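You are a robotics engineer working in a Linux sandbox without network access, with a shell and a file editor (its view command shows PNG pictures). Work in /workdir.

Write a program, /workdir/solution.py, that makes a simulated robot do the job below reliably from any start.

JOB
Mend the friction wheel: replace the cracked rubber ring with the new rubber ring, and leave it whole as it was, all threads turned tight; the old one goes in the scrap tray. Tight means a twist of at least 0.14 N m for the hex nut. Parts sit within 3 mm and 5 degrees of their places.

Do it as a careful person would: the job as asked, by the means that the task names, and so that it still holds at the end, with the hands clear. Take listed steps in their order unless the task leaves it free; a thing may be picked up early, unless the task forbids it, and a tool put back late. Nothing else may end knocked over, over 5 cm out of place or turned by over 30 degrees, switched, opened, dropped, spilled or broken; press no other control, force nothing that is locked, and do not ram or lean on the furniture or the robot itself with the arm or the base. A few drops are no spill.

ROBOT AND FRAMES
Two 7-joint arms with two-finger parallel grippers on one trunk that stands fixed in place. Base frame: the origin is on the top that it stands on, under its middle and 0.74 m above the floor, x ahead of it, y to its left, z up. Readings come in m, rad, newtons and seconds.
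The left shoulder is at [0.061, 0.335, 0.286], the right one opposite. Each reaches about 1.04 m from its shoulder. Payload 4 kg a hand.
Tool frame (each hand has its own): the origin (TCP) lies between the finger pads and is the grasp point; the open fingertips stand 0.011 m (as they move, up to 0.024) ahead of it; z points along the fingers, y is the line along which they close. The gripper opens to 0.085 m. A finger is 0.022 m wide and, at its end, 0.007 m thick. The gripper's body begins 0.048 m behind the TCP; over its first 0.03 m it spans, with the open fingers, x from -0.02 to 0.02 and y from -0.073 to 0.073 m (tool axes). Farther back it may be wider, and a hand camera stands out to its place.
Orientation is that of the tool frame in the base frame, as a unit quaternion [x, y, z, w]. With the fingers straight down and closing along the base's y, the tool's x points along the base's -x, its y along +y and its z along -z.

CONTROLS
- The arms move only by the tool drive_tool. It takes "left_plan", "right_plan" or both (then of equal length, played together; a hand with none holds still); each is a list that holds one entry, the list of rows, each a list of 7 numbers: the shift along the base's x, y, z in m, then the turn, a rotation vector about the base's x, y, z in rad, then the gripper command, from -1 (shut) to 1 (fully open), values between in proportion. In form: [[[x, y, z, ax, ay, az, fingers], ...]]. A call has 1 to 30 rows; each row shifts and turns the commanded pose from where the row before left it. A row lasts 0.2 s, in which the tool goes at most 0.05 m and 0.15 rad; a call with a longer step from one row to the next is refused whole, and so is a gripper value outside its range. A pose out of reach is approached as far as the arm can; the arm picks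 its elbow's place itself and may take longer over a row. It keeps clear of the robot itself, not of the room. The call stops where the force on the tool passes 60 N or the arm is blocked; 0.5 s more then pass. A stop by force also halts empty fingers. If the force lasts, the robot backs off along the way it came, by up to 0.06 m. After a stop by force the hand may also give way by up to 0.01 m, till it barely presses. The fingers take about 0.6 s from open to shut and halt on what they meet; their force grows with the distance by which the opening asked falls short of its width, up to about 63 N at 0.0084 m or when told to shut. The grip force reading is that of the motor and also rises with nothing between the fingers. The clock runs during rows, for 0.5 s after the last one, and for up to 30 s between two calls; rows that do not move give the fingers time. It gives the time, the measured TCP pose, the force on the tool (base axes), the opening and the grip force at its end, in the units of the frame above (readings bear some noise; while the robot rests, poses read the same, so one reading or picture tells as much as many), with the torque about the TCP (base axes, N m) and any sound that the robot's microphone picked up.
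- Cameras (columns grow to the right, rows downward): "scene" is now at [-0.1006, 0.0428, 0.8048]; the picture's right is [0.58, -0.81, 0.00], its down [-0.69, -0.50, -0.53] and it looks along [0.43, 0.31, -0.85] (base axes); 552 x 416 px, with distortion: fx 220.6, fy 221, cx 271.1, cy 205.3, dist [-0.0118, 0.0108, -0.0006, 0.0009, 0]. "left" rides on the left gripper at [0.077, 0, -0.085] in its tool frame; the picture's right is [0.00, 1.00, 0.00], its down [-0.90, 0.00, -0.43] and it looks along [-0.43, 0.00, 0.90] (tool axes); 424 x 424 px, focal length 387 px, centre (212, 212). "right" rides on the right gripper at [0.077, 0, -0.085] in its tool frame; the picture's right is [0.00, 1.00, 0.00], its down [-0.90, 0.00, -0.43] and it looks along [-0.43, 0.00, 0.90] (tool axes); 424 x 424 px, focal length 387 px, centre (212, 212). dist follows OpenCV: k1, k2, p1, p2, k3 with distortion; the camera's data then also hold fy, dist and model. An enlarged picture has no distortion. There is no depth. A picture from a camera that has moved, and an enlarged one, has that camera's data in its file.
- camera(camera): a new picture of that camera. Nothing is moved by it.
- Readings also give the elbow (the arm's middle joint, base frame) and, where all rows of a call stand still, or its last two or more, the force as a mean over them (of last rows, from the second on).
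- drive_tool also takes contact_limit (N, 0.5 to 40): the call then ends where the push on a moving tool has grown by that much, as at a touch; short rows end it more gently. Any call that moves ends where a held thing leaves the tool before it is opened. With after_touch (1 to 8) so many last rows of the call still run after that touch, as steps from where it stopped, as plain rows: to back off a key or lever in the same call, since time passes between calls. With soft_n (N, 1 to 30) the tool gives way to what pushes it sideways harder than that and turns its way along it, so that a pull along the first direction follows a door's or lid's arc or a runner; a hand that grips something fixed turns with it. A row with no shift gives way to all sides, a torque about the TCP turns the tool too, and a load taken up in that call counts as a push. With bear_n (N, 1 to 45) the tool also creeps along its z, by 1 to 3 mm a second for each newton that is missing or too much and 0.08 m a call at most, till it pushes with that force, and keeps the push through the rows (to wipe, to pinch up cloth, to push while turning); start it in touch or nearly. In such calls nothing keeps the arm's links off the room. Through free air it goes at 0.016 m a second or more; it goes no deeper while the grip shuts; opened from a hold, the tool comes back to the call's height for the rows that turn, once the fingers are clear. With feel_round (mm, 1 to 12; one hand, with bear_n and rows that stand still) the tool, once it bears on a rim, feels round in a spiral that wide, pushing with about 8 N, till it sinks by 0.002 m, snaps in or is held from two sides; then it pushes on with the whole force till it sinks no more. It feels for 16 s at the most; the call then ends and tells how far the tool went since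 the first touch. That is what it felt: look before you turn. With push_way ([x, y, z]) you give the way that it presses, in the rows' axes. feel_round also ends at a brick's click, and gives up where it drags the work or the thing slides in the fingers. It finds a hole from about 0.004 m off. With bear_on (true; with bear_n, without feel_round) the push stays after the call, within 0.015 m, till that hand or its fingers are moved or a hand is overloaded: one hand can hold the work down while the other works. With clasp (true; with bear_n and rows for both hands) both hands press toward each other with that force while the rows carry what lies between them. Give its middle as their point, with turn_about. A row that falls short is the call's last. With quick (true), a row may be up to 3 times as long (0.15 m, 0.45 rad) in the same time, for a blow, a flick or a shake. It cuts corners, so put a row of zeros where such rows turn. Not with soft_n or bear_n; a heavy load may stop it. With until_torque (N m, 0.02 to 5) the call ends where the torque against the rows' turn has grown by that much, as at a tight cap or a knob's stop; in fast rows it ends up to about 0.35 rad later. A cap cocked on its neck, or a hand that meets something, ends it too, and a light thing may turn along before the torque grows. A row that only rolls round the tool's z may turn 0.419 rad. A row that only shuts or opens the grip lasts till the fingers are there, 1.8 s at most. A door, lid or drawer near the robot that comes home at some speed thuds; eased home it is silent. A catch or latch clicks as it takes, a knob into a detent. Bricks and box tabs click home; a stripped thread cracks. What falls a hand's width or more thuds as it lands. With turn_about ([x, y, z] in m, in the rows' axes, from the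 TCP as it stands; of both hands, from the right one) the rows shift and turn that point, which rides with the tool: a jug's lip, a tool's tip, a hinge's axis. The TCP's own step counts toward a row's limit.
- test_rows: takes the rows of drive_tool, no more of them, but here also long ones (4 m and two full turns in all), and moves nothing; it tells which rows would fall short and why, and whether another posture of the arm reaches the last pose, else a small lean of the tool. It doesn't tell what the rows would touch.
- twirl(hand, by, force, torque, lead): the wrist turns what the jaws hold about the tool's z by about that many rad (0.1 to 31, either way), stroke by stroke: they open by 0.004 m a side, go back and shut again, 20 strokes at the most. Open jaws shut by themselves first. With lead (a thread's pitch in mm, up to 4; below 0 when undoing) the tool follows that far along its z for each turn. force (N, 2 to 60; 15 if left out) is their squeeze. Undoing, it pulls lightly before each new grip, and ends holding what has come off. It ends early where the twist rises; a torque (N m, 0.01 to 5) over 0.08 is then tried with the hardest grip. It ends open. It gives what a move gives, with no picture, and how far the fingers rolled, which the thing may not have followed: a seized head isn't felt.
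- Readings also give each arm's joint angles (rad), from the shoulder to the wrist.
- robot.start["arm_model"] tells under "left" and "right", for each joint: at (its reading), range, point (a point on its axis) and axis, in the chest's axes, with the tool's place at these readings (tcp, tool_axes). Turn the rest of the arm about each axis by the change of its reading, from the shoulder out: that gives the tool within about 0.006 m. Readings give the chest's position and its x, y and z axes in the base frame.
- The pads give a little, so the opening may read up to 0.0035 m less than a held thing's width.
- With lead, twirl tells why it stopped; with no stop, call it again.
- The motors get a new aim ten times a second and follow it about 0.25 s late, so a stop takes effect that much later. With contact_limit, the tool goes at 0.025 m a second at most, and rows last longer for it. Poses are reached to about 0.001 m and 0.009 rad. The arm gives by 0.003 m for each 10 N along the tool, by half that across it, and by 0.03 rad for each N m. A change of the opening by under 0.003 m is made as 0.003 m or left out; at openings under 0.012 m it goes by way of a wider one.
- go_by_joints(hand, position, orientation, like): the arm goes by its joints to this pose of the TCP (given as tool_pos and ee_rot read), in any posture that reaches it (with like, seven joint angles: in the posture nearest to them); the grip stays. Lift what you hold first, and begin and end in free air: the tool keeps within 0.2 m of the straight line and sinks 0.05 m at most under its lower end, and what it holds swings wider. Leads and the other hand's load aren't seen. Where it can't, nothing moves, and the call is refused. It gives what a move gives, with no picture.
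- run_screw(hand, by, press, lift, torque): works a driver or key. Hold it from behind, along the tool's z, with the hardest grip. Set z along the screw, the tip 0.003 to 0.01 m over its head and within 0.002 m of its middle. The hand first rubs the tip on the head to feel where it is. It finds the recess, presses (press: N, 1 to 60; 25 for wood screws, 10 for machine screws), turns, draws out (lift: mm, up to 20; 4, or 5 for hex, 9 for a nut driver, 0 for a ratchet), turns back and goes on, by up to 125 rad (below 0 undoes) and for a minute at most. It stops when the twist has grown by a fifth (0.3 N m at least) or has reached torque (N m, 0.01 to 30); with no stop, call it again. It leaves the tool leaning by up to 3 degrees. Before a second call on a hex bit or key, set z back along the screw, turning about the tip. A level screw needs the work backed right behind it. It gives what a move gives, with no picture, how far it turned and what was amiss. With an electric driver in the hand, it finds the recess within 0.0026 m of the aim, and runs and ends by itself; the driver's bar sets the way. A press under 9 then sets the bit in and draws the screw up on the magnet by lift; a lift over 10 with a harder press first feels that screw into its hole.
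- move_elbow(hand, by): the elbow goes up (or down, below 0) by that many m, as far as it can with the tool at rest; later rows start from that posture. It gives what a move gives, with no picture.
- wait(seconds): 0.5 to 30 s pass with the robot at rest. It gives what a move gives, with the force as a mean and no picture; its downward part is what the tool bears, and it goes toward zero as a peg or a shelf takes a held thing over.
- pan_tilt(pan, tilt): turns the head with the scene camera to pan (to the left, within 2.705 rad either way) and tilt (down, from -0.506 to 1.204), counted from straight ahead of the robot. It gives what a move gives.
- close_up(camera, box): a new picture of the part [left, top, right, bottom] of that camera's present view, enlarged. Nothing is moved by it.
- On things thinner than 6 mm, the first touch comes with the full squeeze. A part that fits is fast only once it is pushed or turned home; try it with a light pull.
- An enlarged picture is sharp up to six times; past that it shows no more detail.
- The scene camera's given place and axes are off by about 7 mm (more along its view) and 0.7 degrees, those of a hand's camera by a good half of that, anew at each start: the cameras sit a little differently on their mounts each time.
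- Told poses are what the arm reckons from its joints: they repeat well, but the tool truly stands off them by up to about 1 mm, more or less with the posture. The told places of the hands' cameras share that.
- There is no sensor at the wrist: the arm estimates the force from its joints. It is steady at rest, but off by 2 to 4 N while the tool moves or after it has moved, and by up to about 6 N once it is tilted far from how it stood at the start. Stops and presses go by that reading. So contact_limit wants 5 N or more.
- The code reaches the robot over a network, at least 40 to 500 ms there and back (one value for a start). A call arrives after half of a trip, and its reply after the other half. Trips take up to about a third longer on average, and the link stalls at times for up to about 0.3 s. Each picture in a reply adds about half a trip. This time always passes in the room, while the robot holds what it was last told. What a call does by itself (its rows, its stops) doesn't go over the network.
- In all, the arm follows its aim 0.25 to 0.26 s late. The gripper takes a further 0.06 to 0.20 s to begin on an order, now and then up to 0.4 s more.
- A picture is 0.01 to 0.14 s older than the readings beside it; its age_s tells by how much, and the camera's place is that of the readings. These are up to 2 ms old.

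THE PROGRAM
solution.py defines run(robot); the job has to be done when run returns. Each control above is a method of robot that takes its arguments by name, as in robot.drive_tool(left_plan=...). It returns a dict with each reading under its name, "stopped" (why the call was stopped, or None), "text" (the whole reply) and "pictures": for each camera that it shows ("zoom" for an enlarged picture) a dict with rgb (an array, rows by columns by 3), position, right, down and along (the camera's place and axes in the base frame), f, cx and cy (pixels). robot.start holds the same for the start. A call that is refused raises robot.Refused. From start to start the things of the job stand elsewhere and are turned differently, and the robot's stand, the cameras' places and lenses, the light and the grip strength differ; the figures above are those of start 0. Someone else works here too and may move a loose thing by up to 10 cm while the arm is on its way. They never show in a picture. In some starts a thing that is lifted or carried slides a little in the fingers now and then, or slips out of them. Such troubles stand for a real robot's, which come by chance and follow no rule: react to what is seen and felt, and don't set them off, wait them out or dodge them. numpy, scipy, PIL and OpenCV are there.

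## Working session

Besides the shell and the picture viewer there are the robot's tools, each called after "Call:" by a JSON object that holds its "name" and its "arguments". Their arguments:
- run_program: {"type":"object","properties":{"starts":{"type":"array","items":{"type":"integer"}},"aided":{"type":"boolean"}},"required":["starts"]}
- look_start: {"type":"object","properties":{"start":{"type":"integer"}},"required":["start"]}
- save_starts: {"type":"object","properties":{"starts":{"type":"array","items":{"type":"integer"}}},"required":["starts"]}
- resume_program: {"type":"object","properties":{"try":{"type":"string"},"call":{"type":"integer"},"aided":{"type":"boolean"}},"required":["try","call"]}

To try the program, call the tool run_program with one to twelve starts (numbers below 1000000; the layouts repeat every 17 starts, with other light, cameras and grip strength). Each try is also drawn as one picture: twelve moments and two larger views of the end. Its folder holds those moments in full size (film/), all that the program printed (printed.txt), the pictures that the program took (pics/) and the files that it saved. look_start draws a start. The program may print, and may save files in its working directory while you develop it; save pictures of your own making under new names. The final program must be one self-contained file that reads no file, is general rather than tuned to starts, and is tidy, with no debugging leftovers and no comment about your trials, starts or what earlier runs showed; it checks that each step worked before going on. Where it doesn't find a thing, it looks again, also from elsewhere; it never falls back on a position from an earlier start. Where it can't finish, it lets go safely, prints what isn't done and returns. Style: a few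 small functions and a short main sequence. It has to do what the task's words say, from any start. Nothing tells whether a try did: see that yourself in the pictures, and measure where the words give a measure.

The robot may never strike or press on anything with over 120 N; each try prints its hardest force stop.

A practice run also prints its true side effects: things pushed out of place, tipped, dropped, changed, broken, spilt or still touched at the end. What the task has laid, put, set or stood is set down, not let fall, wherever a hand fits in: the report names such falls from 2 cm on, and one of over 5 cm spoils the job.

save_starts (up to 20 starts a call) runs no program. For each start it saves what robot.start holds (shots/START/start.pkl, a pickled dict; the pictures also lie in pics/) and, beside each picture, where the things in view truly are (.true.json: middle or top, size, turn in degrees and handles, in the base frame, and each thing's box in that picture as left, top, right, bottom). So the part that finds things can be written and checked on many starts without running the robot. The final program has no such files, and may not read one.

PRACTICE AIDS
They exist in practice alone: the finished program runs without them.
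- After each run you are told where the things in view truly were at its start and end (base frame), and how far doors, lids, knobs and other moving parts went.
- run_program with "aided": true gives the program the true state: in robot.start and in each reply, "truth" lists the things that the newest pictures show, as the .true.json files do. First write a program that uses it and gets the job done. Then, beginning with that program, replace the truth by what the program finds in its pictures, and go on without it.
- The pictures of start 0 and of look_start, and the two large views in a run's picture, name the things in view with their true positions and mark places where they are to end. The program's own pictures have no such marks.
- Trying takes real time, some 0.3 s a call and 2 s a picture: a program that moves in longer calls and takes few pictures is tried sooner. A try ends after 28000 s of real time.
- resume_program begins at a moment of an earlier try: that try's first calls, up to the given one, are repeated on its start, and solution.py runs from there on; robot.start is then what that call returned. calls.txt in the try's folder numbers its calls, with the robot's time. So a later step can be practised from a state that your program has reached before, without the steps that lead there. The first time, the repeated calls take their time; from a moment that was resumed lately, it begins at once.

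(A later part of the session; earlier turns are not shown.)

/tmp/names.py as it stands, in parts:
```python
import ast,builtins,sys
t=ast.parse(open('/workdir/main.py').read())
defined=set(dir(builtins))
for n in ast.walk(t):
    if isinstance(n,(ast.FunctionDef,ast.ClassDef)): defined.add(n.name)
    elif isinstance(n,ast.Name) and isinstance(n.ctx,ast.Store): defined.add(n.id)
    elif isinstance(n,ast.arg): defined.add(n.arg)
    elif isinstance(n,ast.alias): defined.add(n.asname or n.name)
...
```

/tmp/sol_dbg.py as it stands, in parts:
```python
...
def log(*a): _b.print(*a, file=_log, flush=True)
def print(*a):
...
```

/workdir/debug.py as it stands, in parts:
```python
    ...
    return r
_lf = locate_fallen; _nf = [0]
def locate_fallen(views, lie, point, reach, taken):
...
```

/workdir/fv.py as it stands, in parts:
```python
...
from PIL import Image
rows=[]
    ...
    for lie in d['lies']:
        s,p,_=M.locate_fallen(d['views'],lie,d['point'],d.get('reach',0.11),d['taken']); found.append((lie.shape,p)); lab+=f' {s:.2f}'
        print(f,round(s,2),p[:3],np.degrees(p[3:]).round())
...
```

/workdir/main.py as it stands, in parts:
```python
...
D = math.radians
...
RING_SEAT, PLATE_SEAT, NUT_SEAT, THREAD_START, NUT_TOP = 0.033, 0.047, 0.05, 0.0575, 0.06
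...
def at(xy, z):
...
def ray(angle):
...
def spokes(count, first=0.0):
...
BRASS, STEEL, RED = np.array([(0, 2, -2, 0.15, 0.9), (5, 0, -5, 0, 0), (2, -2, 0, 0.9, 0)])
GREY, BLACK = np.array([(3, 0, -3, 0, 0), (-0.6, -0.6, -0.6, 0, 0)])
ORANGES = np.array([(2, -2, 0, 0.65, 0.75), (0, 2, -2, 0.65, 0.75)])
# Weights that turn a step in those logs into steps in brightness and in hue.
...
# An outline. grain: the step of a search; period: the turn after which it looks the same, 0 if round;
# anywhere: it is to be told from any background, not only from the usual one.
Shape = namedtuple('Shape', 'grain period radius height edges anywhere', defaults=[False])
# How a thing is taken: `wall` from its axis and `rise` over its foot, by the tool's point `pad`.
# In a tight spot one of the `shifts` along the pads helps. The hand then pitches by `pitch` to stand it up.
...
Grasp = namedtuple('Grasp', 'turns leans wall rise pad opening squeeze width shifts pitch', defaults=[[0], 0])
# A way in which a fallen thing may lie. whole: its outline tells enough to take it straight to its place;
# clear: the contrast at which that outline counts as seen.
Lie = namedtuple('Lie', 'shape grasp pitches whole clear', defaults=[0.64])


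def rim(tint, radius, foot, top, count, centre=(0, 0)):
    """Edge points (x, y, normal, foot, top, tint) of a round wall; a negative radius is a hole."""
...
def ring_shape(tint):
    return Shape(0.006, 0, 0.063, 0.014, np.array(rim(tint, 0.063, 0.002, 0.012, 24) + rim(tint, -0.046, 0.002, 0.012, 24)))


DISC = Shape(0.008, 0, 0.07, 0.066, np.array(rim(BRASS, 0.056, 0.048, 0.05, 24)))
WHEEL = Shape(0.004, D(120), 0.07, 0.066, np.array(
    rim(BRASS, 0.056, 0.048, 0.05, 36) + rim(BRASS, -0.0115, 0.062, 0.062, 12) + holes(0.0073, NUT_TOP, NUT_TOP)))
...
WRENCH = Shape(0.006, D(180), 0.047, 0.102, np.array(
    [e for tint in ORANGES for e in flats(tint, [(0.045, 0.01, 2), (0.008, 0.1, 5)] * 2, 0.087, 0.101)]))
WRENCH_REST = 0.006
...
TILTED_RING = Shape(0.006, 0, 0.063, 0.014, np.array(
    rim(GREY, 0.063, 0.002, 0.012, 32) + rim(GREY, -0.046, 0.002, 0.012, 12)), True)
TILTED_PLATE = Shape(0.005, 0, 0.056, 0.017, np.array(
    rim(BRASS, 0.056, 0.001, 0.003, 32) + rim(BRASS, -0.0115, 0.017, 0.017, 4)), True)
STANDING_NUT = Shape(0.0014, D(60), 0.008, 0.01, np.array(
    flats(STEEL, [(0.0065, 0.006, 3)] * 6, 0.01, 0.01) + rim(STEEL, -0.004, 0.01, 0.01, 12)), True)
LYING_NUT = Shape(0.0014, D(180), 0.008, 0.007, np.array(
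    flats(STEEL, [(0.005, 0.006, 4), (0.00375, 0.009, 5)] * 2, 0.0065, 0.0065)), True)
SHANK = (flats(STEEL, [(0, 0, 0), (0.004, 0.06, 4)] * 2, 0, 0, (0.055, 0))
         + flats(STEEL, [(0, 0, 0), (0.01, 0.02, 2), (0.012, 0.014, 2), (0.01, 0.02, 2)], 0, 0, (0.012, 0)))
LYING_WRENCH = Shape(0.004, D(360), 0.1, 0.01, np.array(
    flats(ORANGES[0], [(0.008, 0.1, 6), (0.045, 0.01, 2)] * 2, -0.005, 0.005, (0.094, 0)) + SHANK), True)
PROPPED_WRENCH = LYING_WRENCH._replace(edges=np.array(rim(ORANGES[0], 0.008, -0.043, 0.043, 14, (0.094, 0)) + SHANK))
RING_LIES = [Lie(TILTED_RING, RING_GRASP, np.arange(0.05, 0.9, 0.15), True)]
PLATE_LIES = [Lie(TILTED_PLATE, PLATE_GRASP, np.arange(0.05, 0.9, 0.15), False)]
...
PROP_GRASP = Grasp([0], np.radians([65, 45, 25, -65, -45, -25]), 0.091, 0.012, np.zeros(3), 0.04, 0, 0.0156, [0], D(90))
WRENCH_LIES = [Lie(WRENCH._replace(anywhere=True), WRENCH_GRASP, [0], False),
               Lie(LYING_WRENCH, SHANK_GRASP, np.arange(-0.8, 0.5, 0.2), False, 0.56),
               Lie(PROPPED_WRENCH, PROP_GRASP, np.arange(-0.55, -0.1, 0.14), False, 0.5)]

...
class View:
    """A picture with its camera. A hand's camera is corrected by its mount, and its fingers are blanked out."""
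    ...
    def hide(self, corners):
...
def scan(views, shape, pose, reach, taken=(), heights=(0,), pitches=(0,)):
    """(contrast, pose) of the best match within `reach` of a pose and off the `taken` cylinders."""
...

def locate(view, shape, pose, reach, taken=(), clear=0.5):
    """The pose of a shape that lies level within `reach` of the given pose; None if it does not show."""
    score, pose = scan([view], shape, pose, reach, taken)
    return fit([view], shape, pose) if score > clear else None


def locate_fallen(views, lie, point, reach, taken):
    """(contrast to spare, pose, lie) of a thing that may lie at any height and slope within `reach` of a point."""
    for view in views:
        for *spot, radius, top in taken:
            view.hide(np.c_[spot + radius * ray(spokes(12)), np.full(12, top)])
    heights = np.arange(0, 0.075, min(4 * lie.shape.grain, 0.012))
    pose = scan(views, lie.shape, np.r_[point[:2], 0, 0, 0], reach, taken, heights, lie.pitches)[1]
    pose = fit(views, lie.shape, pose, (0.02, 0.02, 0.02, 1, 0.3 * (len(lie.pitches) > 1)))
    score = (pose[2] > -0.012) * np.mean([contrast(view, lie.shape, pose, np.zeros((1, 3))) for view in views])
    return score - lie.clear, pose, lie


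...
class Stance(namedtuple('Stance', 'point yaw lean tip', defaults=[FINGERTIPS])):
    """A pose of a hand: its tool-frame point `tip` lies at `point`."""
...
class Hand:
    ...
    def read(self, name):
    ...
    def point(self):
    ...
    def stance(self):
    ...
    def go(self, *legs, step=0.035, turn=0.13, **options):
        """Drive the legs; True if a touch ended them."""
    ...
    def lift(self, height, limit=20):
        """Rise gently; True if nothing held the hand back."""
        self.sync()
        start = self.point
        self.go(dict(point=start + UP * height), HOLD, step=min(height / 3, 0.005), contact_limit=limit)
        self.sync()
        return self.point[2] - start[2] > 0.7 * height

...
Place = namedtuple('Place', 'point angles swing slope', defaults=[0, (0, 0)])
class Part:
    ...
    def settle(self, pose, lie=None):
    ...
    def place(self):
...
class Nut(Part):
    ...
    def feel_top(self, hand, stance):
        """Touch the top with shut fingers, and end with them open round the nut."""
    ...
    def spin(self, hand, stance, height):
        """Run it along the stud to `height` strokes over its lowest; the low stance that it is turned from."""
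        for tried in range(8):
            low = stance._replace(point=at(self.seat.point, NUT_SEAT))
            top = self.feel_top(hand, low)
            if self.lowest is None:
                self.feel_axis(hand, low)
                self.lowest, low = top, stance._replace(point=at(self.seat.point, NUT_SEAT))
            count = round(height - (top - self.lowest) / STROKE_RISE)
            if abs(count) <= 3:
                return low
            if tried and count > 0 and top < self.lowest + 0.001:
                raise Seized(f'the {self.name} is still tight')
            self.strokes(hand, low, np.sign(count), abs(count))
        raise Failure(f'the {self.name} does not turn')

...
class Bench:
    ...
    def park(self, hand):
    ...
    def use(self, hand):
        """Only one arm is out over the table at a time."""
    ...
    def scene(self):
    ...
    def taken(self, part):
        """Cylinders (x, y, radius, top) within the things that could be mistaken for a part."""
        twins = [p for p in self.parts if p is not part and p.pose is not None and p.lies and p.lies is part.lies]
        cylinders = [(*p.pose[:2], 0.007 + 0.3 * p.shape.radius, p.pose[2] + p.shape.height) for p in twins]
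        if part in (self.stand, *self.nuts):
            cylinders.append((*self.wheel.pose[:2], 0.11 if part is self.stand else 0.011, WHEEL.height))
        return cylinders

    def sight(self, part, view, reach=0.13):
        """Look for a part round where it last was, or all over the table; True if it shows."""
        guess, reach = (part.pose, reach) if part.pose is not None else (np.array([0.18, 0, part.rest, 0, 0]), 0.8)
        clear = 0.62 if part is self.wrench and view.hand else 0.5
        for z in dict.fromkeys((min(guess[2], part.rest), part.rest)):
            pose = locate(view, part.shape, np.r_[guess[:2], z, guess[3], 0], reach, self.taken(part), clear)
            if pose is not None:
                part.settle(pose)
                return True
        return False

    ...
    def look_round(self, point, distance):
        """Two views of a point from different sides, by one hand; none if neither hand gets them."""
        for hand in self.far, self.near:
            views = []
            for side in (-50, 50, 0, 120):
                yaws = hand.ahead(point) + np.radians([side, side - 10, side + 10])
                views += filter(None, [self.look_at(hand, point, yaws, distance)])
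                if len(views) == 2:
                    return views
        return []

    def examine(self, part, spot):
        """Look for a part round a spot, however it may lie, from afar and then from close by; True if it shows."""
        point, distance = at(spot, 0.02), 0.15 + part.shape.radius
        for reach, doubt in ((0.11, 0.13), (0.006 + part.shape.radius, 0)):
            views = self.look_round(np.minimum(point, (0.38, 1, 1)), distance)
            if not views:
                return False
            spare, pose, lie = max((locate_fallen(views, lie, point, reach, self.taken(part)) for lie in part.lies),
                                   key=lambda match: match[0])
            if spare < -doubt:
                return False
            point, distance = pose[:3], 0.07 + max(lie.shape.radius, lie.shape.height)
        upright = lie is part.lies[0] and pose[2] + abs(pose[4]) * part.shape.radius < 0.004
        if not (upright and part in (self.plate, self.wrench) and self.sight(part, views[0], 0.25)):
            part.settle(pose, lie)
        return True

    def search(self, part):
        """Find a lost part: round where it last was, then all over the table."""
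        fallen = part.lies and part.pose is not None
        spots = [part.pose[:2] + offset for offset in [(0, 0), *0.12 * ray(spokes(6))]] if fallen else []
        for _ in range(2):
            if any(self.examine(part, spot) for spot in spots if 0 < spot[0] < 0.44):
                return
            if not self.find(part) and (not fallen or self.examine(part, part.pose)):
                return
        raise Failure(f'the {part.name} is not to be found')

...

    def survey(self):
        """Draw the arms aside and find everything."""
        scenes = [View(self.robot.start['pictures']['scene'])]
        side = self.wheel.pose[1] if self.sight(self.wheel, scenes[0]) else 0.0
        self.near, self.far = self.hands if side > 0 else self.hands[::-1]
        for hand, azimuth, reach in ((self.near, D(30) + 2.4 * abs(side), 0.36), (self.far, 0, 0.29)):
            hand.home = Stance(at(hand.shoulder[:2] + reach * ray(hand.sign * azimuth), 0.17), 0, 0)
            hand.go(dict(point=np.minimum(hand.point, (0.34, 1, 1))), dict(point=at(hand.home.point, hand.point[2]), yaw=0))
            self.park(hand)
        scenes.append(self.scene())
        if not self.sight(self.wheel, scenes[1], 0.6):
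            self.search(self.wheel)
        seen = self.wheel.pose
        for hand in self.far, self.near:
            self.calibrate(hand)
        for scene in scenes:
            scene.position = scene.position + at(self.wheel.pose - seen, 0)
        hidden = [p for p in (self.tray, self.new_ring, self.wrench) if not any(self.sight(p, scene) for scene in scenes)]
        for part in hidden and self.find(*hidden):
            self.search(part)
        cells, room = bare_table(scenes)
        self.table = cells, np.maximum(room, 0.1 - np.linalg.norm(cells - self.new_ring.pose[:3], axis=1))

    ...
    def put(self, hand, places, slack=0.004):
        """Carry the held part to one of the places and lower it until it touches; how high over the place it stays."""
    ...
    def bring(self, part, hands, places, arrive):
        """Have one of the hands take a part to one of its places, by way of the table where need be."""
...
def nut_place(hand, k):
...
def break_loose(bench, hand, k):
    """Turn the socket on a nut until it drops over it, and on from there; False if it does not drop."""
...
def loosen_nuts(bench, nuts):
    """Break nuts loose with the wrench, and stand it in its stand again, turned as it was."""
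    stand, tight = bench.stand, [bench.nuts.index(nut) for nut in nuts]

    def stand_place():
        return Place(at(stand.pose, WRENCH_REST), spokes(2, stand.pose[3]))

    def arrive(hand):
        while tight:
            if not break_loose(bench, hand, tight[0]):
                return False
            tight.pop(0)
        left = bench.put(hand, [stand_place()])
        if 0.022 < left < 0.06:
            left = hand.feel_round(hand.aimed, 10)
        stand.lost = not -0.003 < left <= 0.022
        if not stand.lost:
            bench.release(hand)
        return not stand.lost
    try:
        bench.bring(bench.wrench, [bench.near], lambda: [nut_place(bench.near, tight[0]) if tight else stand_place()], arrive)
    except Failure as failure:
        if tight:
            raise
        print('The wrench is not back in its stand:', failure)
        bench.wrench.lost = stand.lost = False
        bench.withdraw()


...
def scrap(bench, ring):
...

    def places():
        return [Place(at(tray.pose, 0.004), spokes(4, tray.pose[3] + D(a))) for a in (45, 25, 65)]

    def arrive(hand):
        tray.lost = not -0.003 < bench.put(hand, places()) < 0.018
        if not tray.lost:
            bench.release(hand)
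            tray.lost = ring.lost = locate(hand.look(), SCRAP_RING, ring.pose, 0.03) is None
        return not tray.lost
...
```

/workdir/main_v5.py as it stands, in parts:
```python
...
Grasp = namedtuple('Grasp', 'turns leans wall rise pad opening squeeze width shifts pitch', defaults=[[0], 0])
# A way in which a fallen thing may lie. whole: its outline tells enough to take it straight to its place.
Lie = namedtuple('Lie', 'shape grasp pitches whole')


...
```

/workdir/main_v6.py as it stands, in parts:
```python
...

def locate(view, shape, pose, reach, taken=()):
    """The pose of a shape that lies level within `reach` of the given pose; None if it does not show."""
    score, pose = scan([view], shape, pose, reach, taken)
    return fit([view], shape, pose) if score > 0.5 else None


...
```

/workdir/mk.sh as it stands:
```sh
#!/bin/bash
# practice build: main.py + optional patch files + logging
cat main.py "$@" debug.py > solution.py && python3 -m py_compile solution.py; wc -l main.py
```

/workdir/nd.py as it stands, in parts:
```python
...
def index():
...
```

View /tmp/m.png

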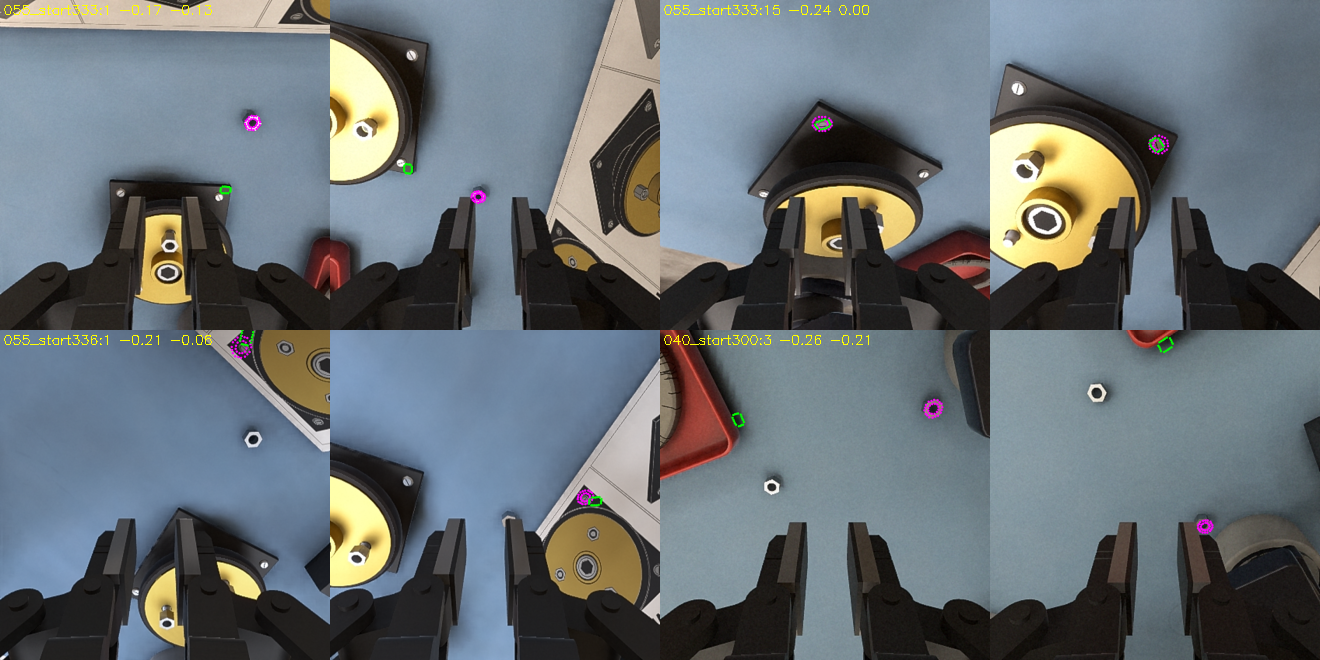

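```bash
cd /workdir && python3 - <<'E'
s=open('main.py').read()
def rep(a,b,n=1):
    global s
    assert s.count(a)==n,(s.count(a),a)
    s=s.replace(a,b)
rep("""GREY, BLACK = np.array([(3, 0, -3, 0, 0), (-0.6, -0.6, -0.6, 0, 0)])
""","""GREY, BLACK, SHINY_BRASS = np.array([(3, 0, -3, 0, 0), (-0.6, -0.6, -0.6, 0, 0), (0, 2.8, -2, 0.15, 0.9)])
""")
rep("""# anywhere: it is to be told from any background, not only from the usual one.
Shape = namedtuple('Shape', 'grain period radius height edges anywhere', defaults=[False])
""","""# clear: the contrast at which it counts as seen; anywhere: it is told from any background, not only the usual one.
Shape = namedtuple('Shape', 'grain period radius height edges clear anywhere', defaults=[0.5, False])
""")
rep("""# A way in which a fallen thing may lie. whole: its outline tells enough to take it straight to its place;
# clear: the contrast at which that outline counts as seen.
Lie = namedtuple('Lie', 'shape grasp pitches whole clear', defaults=[0.64])
""","""# A way in which a fallen thing may lie. whole: its outline tells enough to take it straight to its place.
Lie = namedtuple('Lie', 'shape grasp pitches whole')
""")
rep("""np.array(rim(tint, 0.063, 0.002, 0.012, 24) + rim(tint, -0.046, 0.002, 0.012, 24)))""","""np.array(rim(tint, 0.063, 0.002, 0.012, 24) + rim(tint, -0.046, 0.002, 0.012, 24)))""")
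rep("""np.array(rim(BRASS, 0.056, 0.048, 0.05, 24)))""","""np.array(rim(SHINY_BRASS, 0.056, 0.048, 0.05, 24)), 0.6)""")
rep("""(0.008, 0.1, 5)] * 2, 0.087, 0.101)]))""","""(0.008, 0.1, 5)] * 2, 0.087, 0.101)]), 0.62)""")
rep("""rim(GREY, -0.046, 0.002, 0.012, 12)), True)""","""rim(GREY, -0.046, 0.002, 0.012, 12)), 0.64, True)""")
rep("""rim(BRASS, -0.0115, 0.017, 0.017, 4)), True)""","""rim(BRASS, -0.0115, 0.017, 0.017, 4)), 0.64, True)""")
rep("""rim(STEEL, -0.004, 0.01, 0.01, 12)), True)""","""rim(STEEL, -0.004, 0.01, 0.01, 12)), 0.64, True)""")
rep("""* 2, 0.0065, 0.0065)), True)""","""* 2, 0.0065, 0.0065)), 0.64, True)""")
rep("""(0.094, 0)) + SHANK), True)
PROPPED_WRENCH = LYING_WRENCH._replace(edges=np.array(rim(ORANGES[0], 0.008, -0.043, 0.043, 14, (0.094, 0)) + SHANK))
""","""(0.094, 0)) + SHANK), 0.56, True)
PROPPED_WRENCH = Shape(0.004, D(360), 0.1, 0.01, np.array(
    rim(ORANGES[0], 0.008, -0.043, 0.043, 14, (0.094, 0)) + SHANK), 0.5, True)
""")
rep("""WRENCH._replace(anywhere=True)""","""WRENCH._replace(clear=0.64, anywhere=True)""")
rep("""0.2), False, 0.56),""","""0.2), False),""")
rep("""0.14), False, 0.5)]""","""0.14), False)]""")
rep("""def locate(view, shape, pose, reach, taken=(), clear=0.5):""","""def locate(view, shape, pose, reach, taken=()):""")
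rep("""if score > clear else None""","""if score > shape.clear else None""")
rep('''def locate_fallen(views, lie, point, reach, taken):
    """(contrast to spare, pose, lie) of a thing that may lie at any height and slope within `reach` of a point."""
    for view in views:
        for *spot, radius, top in taken:
            view.hide(np.c_[spot + radius * ray(spokes(12)), np.full(12, top)])
    heights''','''def match(views, lie, point, reach, taken):
    """(contrast to spare, pose, lie) of a thing that may lie at any height and slope within `reach` of a point."""
    heights''')
rep("""    return score - lie.clear, pose, lie
""","""    return score - lie.shape.clear, pose, lie


def locate_fallen(views, lies, point, reach, taken):
    \"\"\"The best match among the ways in which a thing may lie.\"\"\"
    for view, (*spot, radius, top) in product(views, taken):
        view.hide(np.c_[spot + radius * ray(spokes(12)), np.full(12, top)])
    return max((match(views, lie, point, reach, taken) for lie in lies), key=lambda found: found[0])
""")
rep("""        if part in (self.stand, *self.nuts):
            cylinders.append((*self.wheel.pose[:2], 0.11 if part is self.stand else 0.011, WHEEL.height))
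        return cylinders
""","""        if part is self.stand:
            cylinders.append((*self.wheel.pose[:2], 0.11, WHEEL.height))
        if part in self.nuts:
            base_screws = self.wheel.pose[:2] + 0.0707 * ray(spokes(12, self.wheel.pose[3] + D(15)))
            cylinders += [(*self.wheel.pose[:2], 0.011, WHEEL.height), *((*xy, 0.005, 0.007) for xy in base_screws)]
        return cylinders
""")
rep("""        clear = 0.62 if part is self.wrench and view.hand else 0.5
""","")
rep("""reach, self.taken(part), clear)""","""reach, self.taken(part))""")
a=s.index("    def examine(self, part, spot):"); b=s.index("    def search(self, part):")
s=s[:a]+'''    def hints(self, part, spot):
        """(pose, lie) of what looks like a part from afar: level on the table in one view, or fallen in both."""
        views, start = self.look_round(at(spot, 0.02), 0.15 + part.shape.radius), np.r_[spot[:2], part.rest, 0, 0]
        if views:
            score, pose = max((scan([view], part.shape, start, 0.13, self.taken(part)) for view in views), key=lambda s: s[0])
            if score > 0.62:
                yield pose, part.lies[0]
            spare, pose, lie = locate_fallen(views, part.lies, start, 0.11, self.taken(part))
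            if spare > -0.13:
                yield pose, lie

    def examine(self, part, spot):
        """Look for a part round a spot, however it may lie, and make sure from close by; True if it shows."""
        for pose, lie in self.hints(part, spot):
            views = self.look_round(pose[:3], 0.07 + max(lie.shape.radius, lie.shape.height))
            if not views:
                continue
            spare, pose, lie = locate_fallen(views, part.lies, pose, 0.006 + part.shape.radius, self.taken(part))
            if spare > 0:
                upright = lie is part.lies[0] and pose[2] + abs(pose[4]) * part.shape.radius < 0.004
                if not (upright and part in (self.plate, self.wrench) and self.sight(part, views[0], 0.25)):
                    part.settle(pose, lie)
                return True
        return False

'''+s[b:]
rep("""        for hand in self.far, self.near:
            views = []
""","""        point = np.minimum(point, (0.38, 1, 1))
        for hand in self.far, self.near:
            views = []
""")
rep('''    def survey(self):
        """Draw the arms aside and find everything."""
        scenes = [View(self.robot.start['pictures']['scene'])]
        side = self.wheel.pose[1] if self.sight(self.wheel, scenes[0]) else 0.0
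        self.near, self.far = self.hands if side > 0 else self.hands[::-1]
        for hand, azimuth, reach in ((self.near, D(30) + 2.4 * abs(side), 0.36), (self.far, 0, 0.29)):
            hand.home = Stance(at(hand.shoulder[:2] + reach * ray(hand.sign * azimuth), 0.17), 0, 0)
            hand.go(dict(point=np.minimum(hand.point, (0.34, 1, 1))), dict(point=at(hand.home.point, hand.point[2]), yaw=0))
            self.park(hand)
        scenes.append(self.scene())
        if not self.sight(self.wheel, scenes[1], 0.6):
            self.search(self.wheel)
        seen = self.wheel.pose
''','''    def draw_aside(self, side):
        """Give the arms their roles for a wheel that far to the left, and take them to where they wait."""
        self.near, self.far = self.hands if side > 0 else self.hands[::-1]
        for hand, azimuth, reach in ((self.near, D(30) + 2.4 * abs(side), 0.36), (self.far, 0, 0.29)):
            first, hand.home = not hand.home, Stance(at(hand.shoulder[:2] + reach * ray(hand.sign * azimuth), 0.17), 0, 0)
            if first:
                hand.go(dict(point=np.minimum(hand.point, (0.34, 1, 1))), dict(point=at(hand.home.point, hand.point[2]), yaw=0))
            self.park(hand)

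    def survey(self):
        """Find everything."""
        scenes = [View(self.robot.start['pictures']['scene'])]
        self.draw_aside(self.wheel.pose[1] if self.sight(self.wheel, scenes[0]) else 0.0)
        scenes.append(self.scene())
        if not self.sight(self.wheel, scenes[1], 0.6):
            self.search(self.wheel)
            self.park(self.busy or self.near)
        seen = self.wheel.pose
        self.draw_aside(seen[1])
''')
rep("""        bench.bring(bench.wrench, [bench.near], lambda: [nut_place(bench.near, tight[0]) if tight else stand_place()], arrive)
""","""        bench.bring(bench.wrench, [bench.near, bench.far], places, arrive)
""")
rep("""    def stand_place():
        return Place(at(stand.pose, WRENCH_REST), spokes(2, stand.pose[3]))
""","""    def places():
        return [nut_place(bench.near, tight[0]) if tight else Place(at(stand.pose, WRENCH_REST), spokes(2, stand.pose[3]))]
""")
rep("""bench.put(hand, [stand_place()])""","""bench.put(hand, places())""")
open('main.py','w').write(s)
d=open('debug.py').read()
d=d.replace("_lf = locate_fallen","_lf = match").replace("def locate_fallen(views, lie,","def match(views, lie,").replace("lie.clear","lie.shape.clear")
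open('debug.py','w').write(d)
f=open('fv.py').read().replace("M.locate_fallen","M.match"); open('fv.py','w').write(f)
E
python3 names.py; ./mk.sh; grep -n "def bring" -A20 main.py
```

```text
undefined set()
unused {'run', '__init__'}
1217 main.py
1026:    def bring(self, part, hands, places, arrive):
1027-        """Have one of the hands take a part to one of its places, by way of the table where need be."""
1028-        def attempt():
1029-            plans = [(h, True) for h in hands if not part.lie or part.lie.whole] + [(self.far, False), (self.near, False)]
1030-            for hand, direct in plans:
1031-                grip = self.choose_grip(hand, part, places() if direct else self.spots(part, [hand, *hands]))
1032-                if grip:
1033-                    break
1034-            else:
1035-                return part.out_of_reach()
1036-            if self.take(hand, part, *grip) and direct and arrive(hand):
1037-                return True
1038-            if hand.held:
1039-                hand.lift(0.02)
1040-                self.set_aside(hand, [hand] if direct else [hand, *hands])
1041-                part.lost |= direct and part in self.nuts
1042-        self.persist(part, attempt)
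1043-
1044-    def withdraw(self):
1045-        """Set down whatever is still held, right where it is, and draw the arm back."""
1046-        hand = self.busy
```

```bash
cd /workdir && python3 - <<'E'
s=open('main.py').read()
a="""            self.search(self.wheel)
            self.park(self.busy or self.near)
"""
assert a in s
s=s.replace(a,"""            self.search(self.wheel)
""")
a="""        self.near, self.far = self.hands if side > 0 else self.hands[::-1]
"""
s=s.replace(a,"        self.use(None)\n"+a)
open('main.py','w').write(s)
E
awk '/not back in its stand/{f=1} f' runs/055_start329/log.txt | grep -vE "^   #|test:|FALLEN" | cut -c1-150 | head -90
```

```text
PRINT The wrench is not back in its stand: the work on the wrench keeps going wrong
>> park  left t=683
<< park  left -> None
>> bring  first nut    t=687
<< spots first nut ['left'] 6 [0.3  0.16 0.  ]
<< choose_grip  left first nut  -> (0.5236 0.2094 [0.167  0.099  0.0575] y-30 l12)
>> take  left first nut 0.5236 0.2094 [0.167  0.099  0.0575] y-30 l12 t=687
>> spin first nut left [0.167  0.099  0.0575] y-30 l12 30 t=692
<< feel_top first nut left [0.167 0.099 0.05 ] y-30 l12 -> 0.0066
<< feel_axis [0.167  0.099  0.0575] -> [0.1676 0.0998 0.0575]
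<< feel_top first nut left [0.1676 0.0998 0.05  ] y-30 l12 -> 0.0126
<< spin first nut left [0.167  0.099  0.0575] y-30 l12 30 -> [0.1676 0.0998 0.05  ] y-30 l12
>> detach first nut left [0.1676 0.0998 0.0575] y-30 l12 t=815
<< detach first nut left [0.1676 0.0998 0.0575] y-30 l12 -> None
<< take  left first nut 0.5236 0.2094 [0.167  0.099  0.0575] y-30 l12 -> True
>> set_aside  left  t=853
<< spots first nut ['left'] 6 [0.3  0.16 0.  ]
<< put  left  -> 0.0007
<< release  left -> None
<< sight  first nut  -> True [ 0.2991  0.1588  0.     -1.5726  0.    ]
<< set_aside  left  -> None
<< bring  first nut    -> None
>> bring  second nut    t=863
<< spots second nut ['left'] 6 [0.34 0.18 0.  ]
<< choose_grip  left second nut  -> (0.5236 0.3491 [0.167  0.1596 0.0575] y-90 l20)
>> take  left second nut 0.5236 0.3491 [0.167  0.1596 0.0575] y-90 l20 t=863
>> spin second nut left [0.167  0.1596 0.0575] y-90 l20 30 t=866
<< feel_top second nut left [0.167  0.1596 0.05  ] y-90 l20 -> 0.0057
PRINT Trying again: the grip on the second nut failed
>> recover  second nut t=879
<< recover  second nut -> None
>> search  second nut t=882
<< search  second nut -> None
<< spots second nut ['left'] 6 [0.34 0.18 0.  ]
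<< choose_grip  left second nut  -> (0.5236 0.3491 [0.167  0.1596 0.0575] y-90 l20)
>> take  left second nut 0.5236 0.3491 [0.167  0.1596 0.0575] y-90 l20 t=917
>> spin second nut left [0.167  0.1596 0.0575] y-90 l20 30 t=921
<< feel_top second nut left [0.167  0.1596 0.05  ] y-90 l20 -> 0.0058
<< feel_axis [0.167  0.1596 0.0575] -> [0.1675 0.1603 0.0575]
PRINT Trying again: the left arm stopped: stopped in row 27 (left hand): the held thing left the tool; the commanded pose is now the measured one
>> recover  second nut t=948
<< recover  second nut -> None
>> search  second nut t=950
<< search  second nut -> None
<< spots second nut ['left'] 6 [0.34 0.18 0.  ]
<< choose_grip  left second nut  -> None
<< spots second nut ['left', 'left'] 6 [0.34 0.18 0.  ]
<< choose_grip  left second nut  -> None
<< spots second nut ['right', 'left'] 6 [0.34 0.18 0.  ]
>> park  left t=988
<< park  left -> None
<< choose_grip  right second nut  -> (0.5236 0.0000 [0.1675 0.1603 0.0575] y90 l0)
>> take  right second nut 0.5236 0.0000 [0.1675 0.1603 0.0575] y90 l0 t=993
>> spin second nut right [0.1675 0.1603 0.0575] y90 l0 30 t=1000
<< feel_top second nut right [0.1675 0.1603 0.05  ] y90 l0 -> 0.0072
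<< feel_top second nut right [0.1675 0.1603 0.05  ] y90 l0 -> 0.0075
<< feel_top second nut right [0.1675 0.1603 0.05  ] y90 l0 -> 0.0074
<< feel_top second nut right [0.1675 0.1603 0.05  ] y90 l0 -> 0.0073
<< feel_top second nut right [0.1675 0.1603 0.05  ] y90 l0 -> 0.0072
<< feel_top second nut right [0.1675 0.1603 0.05  ] y90 l0 -> 0.0074
<< feel_top second nut right [0.1675 0.1603 0.05  ] y90 l0 -> 0.0074
<< feel_top second nut right [0.1675 0.1603 0.05  ] y90 l0 -> 0.0073
PRINT Giving up, as the second nut does not turn. Not done: take the wheel apart, change the ring, put the wheel together, tighten the nuts
>> park  right t=1668
<< park  right -> None
END t=1675 calls 652 tests 125
```

```bash
cd /workdir && awk '/>> break_loose  right 0/{f=1} /PRINT/{exit} f' runs/055_start329/log.txt | cut -c1-175; grep -E "^ *(3[0-9]|4[0-9]|5[0-9]|6[0-9])[ :.]" runs/055_start329/calls.txt | head -3
```

```text
>> break_loose  right 0 t=119
   #59 drive r t=122 tip [0.1686 0.0972 0.091 ] y60 l25 w0.0156 g76 F [-1 -1 -1] q [ 1.   0.8 -0.6 -0.5]  
   #60 drive r t=125 tip [0.1678 0.0976 0.0597] y60 l25 w0.0156 g77 F [ 0 -1  1] q [ 1.   0.9 -0.6 -0.5] contact_limit=7 stopped in row 11 (right hand): the force on the tool 
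<< put  right  -> -0.0003
   #61 drive r t=129 tip [0.1693 0.0977 0.0516] y125 l25 w0.0156 g76 F [ 3 -1 -1] q [ 1.1  0.9 -0.7  0.2] bear_n=8 
   #62 drive r t=132 tip [0.17   0.0989 0.0502] y160 l26 w0.0156 g77 F [ 3 -1  6] q [ 1.1  0.8 -0.8  0.5] bear_n=8 
   #63 drive r t=134 tip [0.1682 0.0977 0.0667] y160 l25 w0.0156 g76 F [0 0 0] q [ 1.1  0.8 -0.8  0.6] contact_limit=20 
<< break_loose  right 0 -> True
>> break_loose  right 1 t=134
   #65 drive r t=140 tip [0.1682 0.1585 0.0902] y-40 l25 w0.0156 g76 F [ 0 -1 -2] q [ 0.9  0.5 -0.3 -1.6]  
   #66 drive r t=143 tip [0.1679 0.1582 0.0601] y-40 l25 w0.0156 g77 F [ 0 -1  0] q [ 0.9  0.6 -0.3 -1.6] contact_limit=7 stopped in row 10 (right hand): the force on the tool
<< put  right  -> 0.0001
   #67 drive r t=147 tip [0.1676 0.1603 0.06  ] y25 l25 w0.0156 g77 F [-2 -1  7] q [ 1.   0.9 -0.4 -0.9] bear_n=8 
   #68 drive r t=149 tip [0.1686 0.1588 0.0697] y25 l25 w0.0156 g77 F [ 1  0 -3] q [ 1.   0.9 -0.4 -0.9] contact_limit=20 
   #69 drive r t=151 tip [0.1675 0.1592 0.06  ] y61 l25 w0.0156 g76 F [0 0 8] q [ 1.1  1.  -0.5 -0.4] bear_n=8 
   #70 drive r t=153 tip [0.1675 0.1587 0.0755] y61 l25 w0.0156 g76 F [ 0 -2 -3] q [ 1.1  1.  -0.5 -0.4] contact_limit=20 
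<< break_loose  right 1 -> True
>> break_loose  right 2 t=153
   #72 drive r t=158 tip [0.1158 0.1281 0.0909] y-60 l25 w0.0156 g77 F [ 1 -1 -2] q [ 1.1  0.4 -0.2 -1.9]  
   #73 drive r t=160 tip [0.1161 0.129  0.0627] y-60 l25 w0.0156 g77 F [1 0 0] q [ 1.1  0.4 -0.2 -1.8] contact_limit=7 stopped in row 10 (right hand): the force on the tool ch
   #74 drive r t=161 tip [0.1161 0.1293 0.0653] y-60 l25 w0.0156 g76 F [ 1 -1 -2] q [ 1.1  0.4 -0.2 -1.9]  
   #75 drive r t=162 tip [0.1159 0.1285 0.0626] y-60 l25 w0.0156 g77 F [ 0 -2  0] q [ 1.1  0.4 -0.2 -1.8] contact_limit=7 stopped in row 5 (right hand): the force on the tool 
   #76 drive r t=163 tip [0.1159 0.1286 0.0652] y-60 l25 w0.0156 g77 F [ 0 -1 -2] q [ 1.1  0.4 -0.2 -1.8]  
<< put  right  -> 0.0026
   #77 drive r t=168 tip [0.115  0.1293 0.0528] y5 l25 w0.0156 g76 F [-2 -1  5] q [ 0.9  0.7 -0.4 -1.1] bear_n=8 
   #78 drive r t=170 tip [0.1155 0.1295 0.0528] y40 l25 w0.0156 g76 F [-1 -2  8] q [ 1.   0.8 -0.5 -0.8] bear_n=8 
   #79 drive r t=172 tip [0.1164 0.1286 0.069 ] y40 l25 w0.0156 g76 F [-1  0 -2] q [ 1.   0.8 -0.5 -0.8] contact_limit=20 
<< break_loose  right 2 -> True
   test: fall short: row 2, 3, 4, 5 (row 2: the arm would meet the other arm; short by 0.021 m and 0.122 rad; no clear posture reaches the 
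30 61.8 s camera
31 62.0 s test_rows
32 64.2 s drive_tool
```

```bash
cd /workdir && cat > blstat.py <<'E'
import glob,re,sys,collections
c=collections.Counter()
for f in sorted(glob.glob('runs/0[3-9]*/log.txt')):
    t=open(f).read()
    for m in re.finditer(r'>> break_loose.*?\n(.*?)<< break_loose[^\n]*-> (\w+)',t,re.S):
        body=m[1]; left=re.search(r'<< put.*-> (\S+)',body)
        if not left: continue
        seq=[]
        for l in body[left.end():].split('\n'):
            z=re.search(r'tip \[\s*\S+\s+\S+\s+([^\] ]+)',l)
            if z: seq.append(('B' if 'bear_n=8' in l and 'feel' not in l else 'F' if 'feel' in l else 'L' if 'limit=20' in l else 'd')+('!' if 'stopped' in l and 'limit=20' in l else '')+f'{float(z[1])*1000:.0f}')
        key=''.join(re.sub(r'-?\d+','',s) for s in seq)+' '+m[2]; c[key]+=1
        if key.startswith('BL') and (not key.startswith('BLd') ): print(f[5:-8],left[1],seq,m[2])
print(c.most_common())
E
python3 blstat.py | tail -60
```

```text
031_start18 0.0001 ['B57', 'L!57', 'd57', 'F57', 'B54', 'B52', 'L!59'] False
031_start24 -0.0001 ['B57', 'L!57', 'd57', 'F57', 'B53', 'B50', 'L69'] True
031_start32 -0.0002 ['B57', 'L!58', 'd58', 'F58', 'B53', 'B49', 'L67'] True
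032_start24 -0.0002 ['B56', 'L!56', 'd56', 'F56', 'B53', 'B51', 'L69'] True
032_start29 0.0017 ['B59', 'L!59', 'd58', 'F58', 'B56', 'B54', 'L73'] True
032_start32 -0.0001 ['B57', 'L!57', 'd56', 'F56', 'B52', 'B50', 'L67'] True
033_start17 -0.0001 ['B56', 'L!56', 'd57', 'F56', 'B54', 'B50', 'L69'] True
034_start17 0.0014 ['B57', 'L!57', 'd56', 'F55', 'B51', 'B51', 'L68'] True
035_start24 -0.0001 ['B58', 'L!58', 'd58', 'F58', 'B54', 'B50', 'L68'] True
035_start29 0.0014 ['B58', 'L!58', 'd57', 'F57', 'B54', 'B52', 'L70'] True
037_start18 0.0017 ['B56', 'L!56', 'd55', 'F54', 'B51', 'B51', 'L69'] True
037_start24 -0.0002 ['B57', 'L!57', 'd57', 'F56', 'B52', 'B50', 'L69'] True
040_start304 -0.0000 ['B57', 'L!57', 'B50', 'L70'] True
040_start306 -0.0013 ['B56', 'L!56', 'B50', 'L68'] True
054_start24 -0.0002 ['B56', 'L!57', 'B50', 'L71'] True
055_start329 0.0001 ['B60', 'L70', 'B60', 'L76'] True
055_start330 -0.0001 ['B57', 'L!57', 'B51', 'L71'] True
[('BBL True', 199), ('BLdFBBL True', 109), (' False', 23), ('BL!dFBBL True', 11), ('BLdFB False', 8), ('BLddddFBBL True', 8), ('BLddddFB False', 4), ('BL!BL True', 4), ('BLdddFBBL True', 3), ('BLdFBL False', 3), ('ddddddddddLddBBL True', 3), ('ddddddddLLddddddddLddBBL True', 2), ('ddddddddddddddddddLLdddddddLddBBL True', 2), ('BL!dFBBL! False', 1), ('dddddLddBLdFBBL True', 1), ('ddddLddBL!BL True', 1), ('dddddddddddddddddddddddLLddddddLddBLdFBBL True', 1), ('ddddddddddddddddddddLLddddddLddBLdFBBL True', 1), ('dddddddLddBBL True', 1), ('ddddLddBLdFBBL True', 1), ('ddddddddLLdddddddddLdddddBBL True', 1), ('ddddddddddLdddBLdFBBL True', 1), ('ddddddddddLddBLdFBBL True', 1), ('ddddddddddLLdddddddddddddddddLLdddddddLddBBL True', 1), ('dddddddddddLddBLdFBBL True', 1), ('dddddddddLddBL!BL True', 1), ('BLddddFBL False', 1), ('BLBL True', 1)]
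```

```bash
cd /workdir && cat > cfstat.py <<'E'
import glob,re,sys,collections
c=collections.Counter(); ex={}
for f in sorted(glob.glob('runs/0[45]*/log.txt')):
    t=open(f).read()
    for m in re.finditer(r'>> (detach|attach) \w+ nut.*?\n(.*?)<< (?:detach|attach)[^\n]*-> (\w+)',t,re.S):
        prev=None; seq=''
        for l in m[2].split('\n'):
            z=re.search(r'tip \[\s*\S+\s+\S+\s+([^\] ]+)',l)
            if not z: continue
            z=float(z[1])
            if 'limit=7' in l and prev is not None:
                k=(m[1],'stop' if 'stopped' in l else 'free',round((z-prev)*1000)); c[k]+=1; ex[k]=f
            prev=z
for k in sorted(c): print(k,c[k],ex[k][5:-8])
E
python3 cfstat.py
```

```text
('attach', 'free', 0) 40 055_start335
('attach', 'free', 2) 1 040_start308
('attach', 'free', 3) 1 055_start335
('attach', 'free', 6) 1 055_start335
('attach', 'free', 7) 1 040_start308
('attach', 'stop', -10) 2 055_start335
('attach', 'stop', 0) 163 055_start336
('attach', 'stop', 1) 1 055_start326
('detach', 'free', 5) 24 055_start336
('detach', 'free', 6) 74 055_start336
('detach', 'free', 7) 5 055_start328
('detach', 'stop', 0) 967 055_start336
```

```bash
cd /workdir && grep -A12 ">> attach" runs/055_start335/log.txt | grep -A11 nut | cut -c1-200 | head -50
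```

```text
>> bring  first nut    t=820
<< choose_grip  left first nut  -> (0.5236 0.0000 [ 0.2414 -0.12    0.    ] y-120 l0)
>> take  left first nut 0.5236 0.0000 [ 0.2414 -0.12    0.    ] y-120 l0 t=820
   #364 drive l t=826 tip [ 0.2417 -0.1203  0.0908] y-120 l0 w0.0240 g0 F [ 0 -1 -1] q [ 1.1  0.6 -0.2  0.8]  
   #365 camera left
<< sight  first nut  -> True [ 0.2416 -0.12    0.     -2.6149  0.    ]
   #366 drive l t=831 tip [ 0.2418 -0.1197  0.0007] y-120 l-0 w0.0240 g0 F [-1 -1  0] q [ 1.1  0.8 -0.1  0.8] contact_limit=7 
--
>> attach first nut left -0.0001 t=841
   #372 drive l t=844 tip [ 0.2178 -0.2508  0.057 ] y-90 l-0 w0.0127 g28 F [-2  1  5] q [ 1.3  0.9 -0.   0.2] bear_n=5 
   #373 drive l t=846 tip [ 0.2178 -0.2509  0.057 ] y-90 l-0 w0.0127 g28 F [-2  0 -1] q [ 1.3  0.9 -0.   0.2] contact_limit=7 stopped in row 5 (left hand): the force on the tool changed by as much
   #374 drive l t=847 tip [ 0.2178 -0.2509  0.057 ] y-90 l-0 w0.0127 g28 F [-2  0 -1] q [ 1.3  0.9 -0.   0.2] contact_limit=7 stopped in row 4 (left hand): the force on the tool changed by as much
   #375 drive l t=848 tip [ 0.2178 -0.2509  0.057 ] y-90 l-0 w0.0127 g28 F [-2 -1  0] q [ 1.3  0.9 -0.   0.2]  
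<< attach first nut left -0.0001 -> True
   #376 drive l t=850 tip [ 0.2177 -0.2502  0.1096] y-90 l-0 w0.0245 g0 F [-1 -1  0] q [ 1.3  0.8 -0.1  0.2]  
<< release  left -> None
<< bring  first nut    -> None
>> bring  second nut    t=850
<< choose_grip  left second nut  -> (0.5236 0.0000 [ 0.3208 -0.1797  0.    ] y-150 l0)
>> take  left second nut 0.5236 0.0000 [ 0.3208 -0.1797  0.    ] y-150 l0 t=850
   #379 drive l t=854 tip [ 0.3203 -0.1804  0.0914] y-150 l-0 w0.0245 g0 F [-1  0  0] q [ 0.9  0.8 -0.3  1.3]  
--
>> attach second nut left 0.0010 t=868
   #387 drive l t=871 tip [ 0.217  -0.1926  0.0583] y-150 l0 w0.0127 g34 F [-2 -2  5] q [ 1.1  0.8 -0.3  1.1] bear_n=5 
   #388 drive l t=872 tip [ 0.2172 -0.1911  0.0613] y-150 l0 w0.0127 g34 F [-1 -1 -1] q [ 1.1  0.8 -0.3  1.1] contact_limit=7 
   #389 drive l t=874 tip [ 0.2176 -0.1909  0.0671] y-150 l0 w0.0127 g35 F [-1  0 -1] q [ 1.1  0.8 -0.3  1.1] contact_limit=7 
   #390 drive l t=878 tip [ 0.2176 -0.1904  0.0572] y-90 l-0 w0.0127 g34 F [0 0 0] q [ 1.2  0.8 -0.1  0.3] contact_limit=7 stopped in row 14 (left hand): the force on the tool changed by as muc
   #391 drive l t=886 tip [ 0.2177 -0.1904  0.0567] y-90 l-1 w0.0127 g34 F [ 0 -2 -1] q [ 1.2  0.8 -0.1  0.2] feel_round=3 bear_n=8 stopped in row 2 (left hand): it sank and bears again, or is held fr
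   #392 drive l t=889 tip [ 0.2171 -0.1902  0.0565] y-150 l-1 w0.0127 g34 F [-2  2  6] q [ 1.   0.8 -0.4  1.1] bear_n=5 
   #393 drive l t=891 tip [ 0.2171 -0.1902  0.0565] y-150 l-1 w0.0127 g34 F [-2 -1 -1] q [ 1.   0.8 -0.4  1.1] contact_limit=7 stopped in row 5 (left hand): the force on the tool changed by as much
   #394 drive l t=892 tip [ 0.2171 -0.1902  0.0565] y-150 l-1 w0.0127 g34 F [-1 -1 -2] q [ 1.   0.8 -0.4  1.1] contact_limit=7 stopped in row 3 (left hand): the force on the tool changed by as much
   #395 drive l t=893 tip [ 0.2171 -0.1902  0.0565] y-150 l-1 w0.0127 g35 F [-1 -1 -1] q [ 1.   0.8 -0.4  1.1]  
<< attach second nut left 0.0010 -> True
   #396 drive l t=895 tip [ 0.2176 -0.1899  0.1083] y-150 l-1 w0.0240 g0 F [ 0 -2 -2] q [ 1.   0.8 -0.4  1.1]  
<< release  left -> None
--
>> attach third nut left -0.0000 t=915
   #407 drive l t=918 tip [ 0.1641 -0.2196  0.0575] y-30 l-0 w0.0127 g35 F [-3  1  6] q [ 1.4  0.8  0.1 -0.8] bear_n=5 
   #408 drive l t=920 tip [ 0.1641 -0.2196  0.0575] y-30 l-0 w0.0127 g35 F [-3 -3 -5] q [ 1.4  0.8  0.1 -0.8] contact_limit=7 
   #409 drive l t=921 tip [ 0.164  -0.2196  0.0575] y-30 l-0 w0.0127 g35 F [-2 -1  0] q [ 1.4  0.8  0.1 -0.8] contact_limit=7 stopped in row 3 (left hand): the force on the tool changed by as much
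   #410 drive l t=922 tip [ 0.1641 -0.2196  0.0575] y-30 l0 w0.0127 g35 F [-3 -1  0] q [ 1.4  0.8  0.1 -0.8]  
<< attach third nut left -0.0000 -> True
   #411 drive l t=924 tip [ 0.1646 -0.2199  0.1094] y-30 l0 w0.0240 g0 F [ 0  0 -1] q [ 1.4  0.7  0.1 -0.8]  
<< release  left -> None
<< bring  third nut    -> None
<< choose_grip  left first nut  ([ 0.2176 -0.2505  0.0575] [-1.0452  2.0964] -1.0472 (0 0)) -> (0.5236 0.0000 [ 0.2176 -0.2505  0.0575] y-30 l0)
   #414 drive l t=925 tip [ 0.2175 -0.2509  0.099 ] y-30 l-0 w0.0240 g0 F [0 0 0] q [ 1.4  0.8  0.1 -0.7]  
>> tighten first nut left [ 0.2176 -0.2505  0.0575] y-30 l0 t=925
>> spin first nut left [ 0.2176 -0.2505  0.0575] y-30 l0 2 t=925
```

```bash
cd /workdir && python3 - <<'E'
s=open('main.py').read()
def rep(a,b,n=1):
    global s
    assert s.count(a)==n,(s.count(a),a)
    s=s.replace(a,b)
rep("start[2] > 0.7 * height","start[2] > 0.55 * height")
rep("""        for tried in range(8):
            low = stance._replace(point=at(self.seat.point, NUT_SEAT))
            top = self.feel_top(hand, low)
""","""        top = -math.inf
        for _ in range(8):
            low = stance._replace(point=at(self.seat.point, NUT_SEAT))
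            before, top = top, self.feel_top(hand, low)
""")
rep("if tried and count > 0 and top < self.lowest + 0.001:","if count > 0 and top < min(before + 0.001, self.lowest + 0.003):")
open('main.py','w').write(s)
E
python3 names.py; ./mk.sh
```

```text
undefined set()
unused {'__init__', 'run'}
1218 main.py
```

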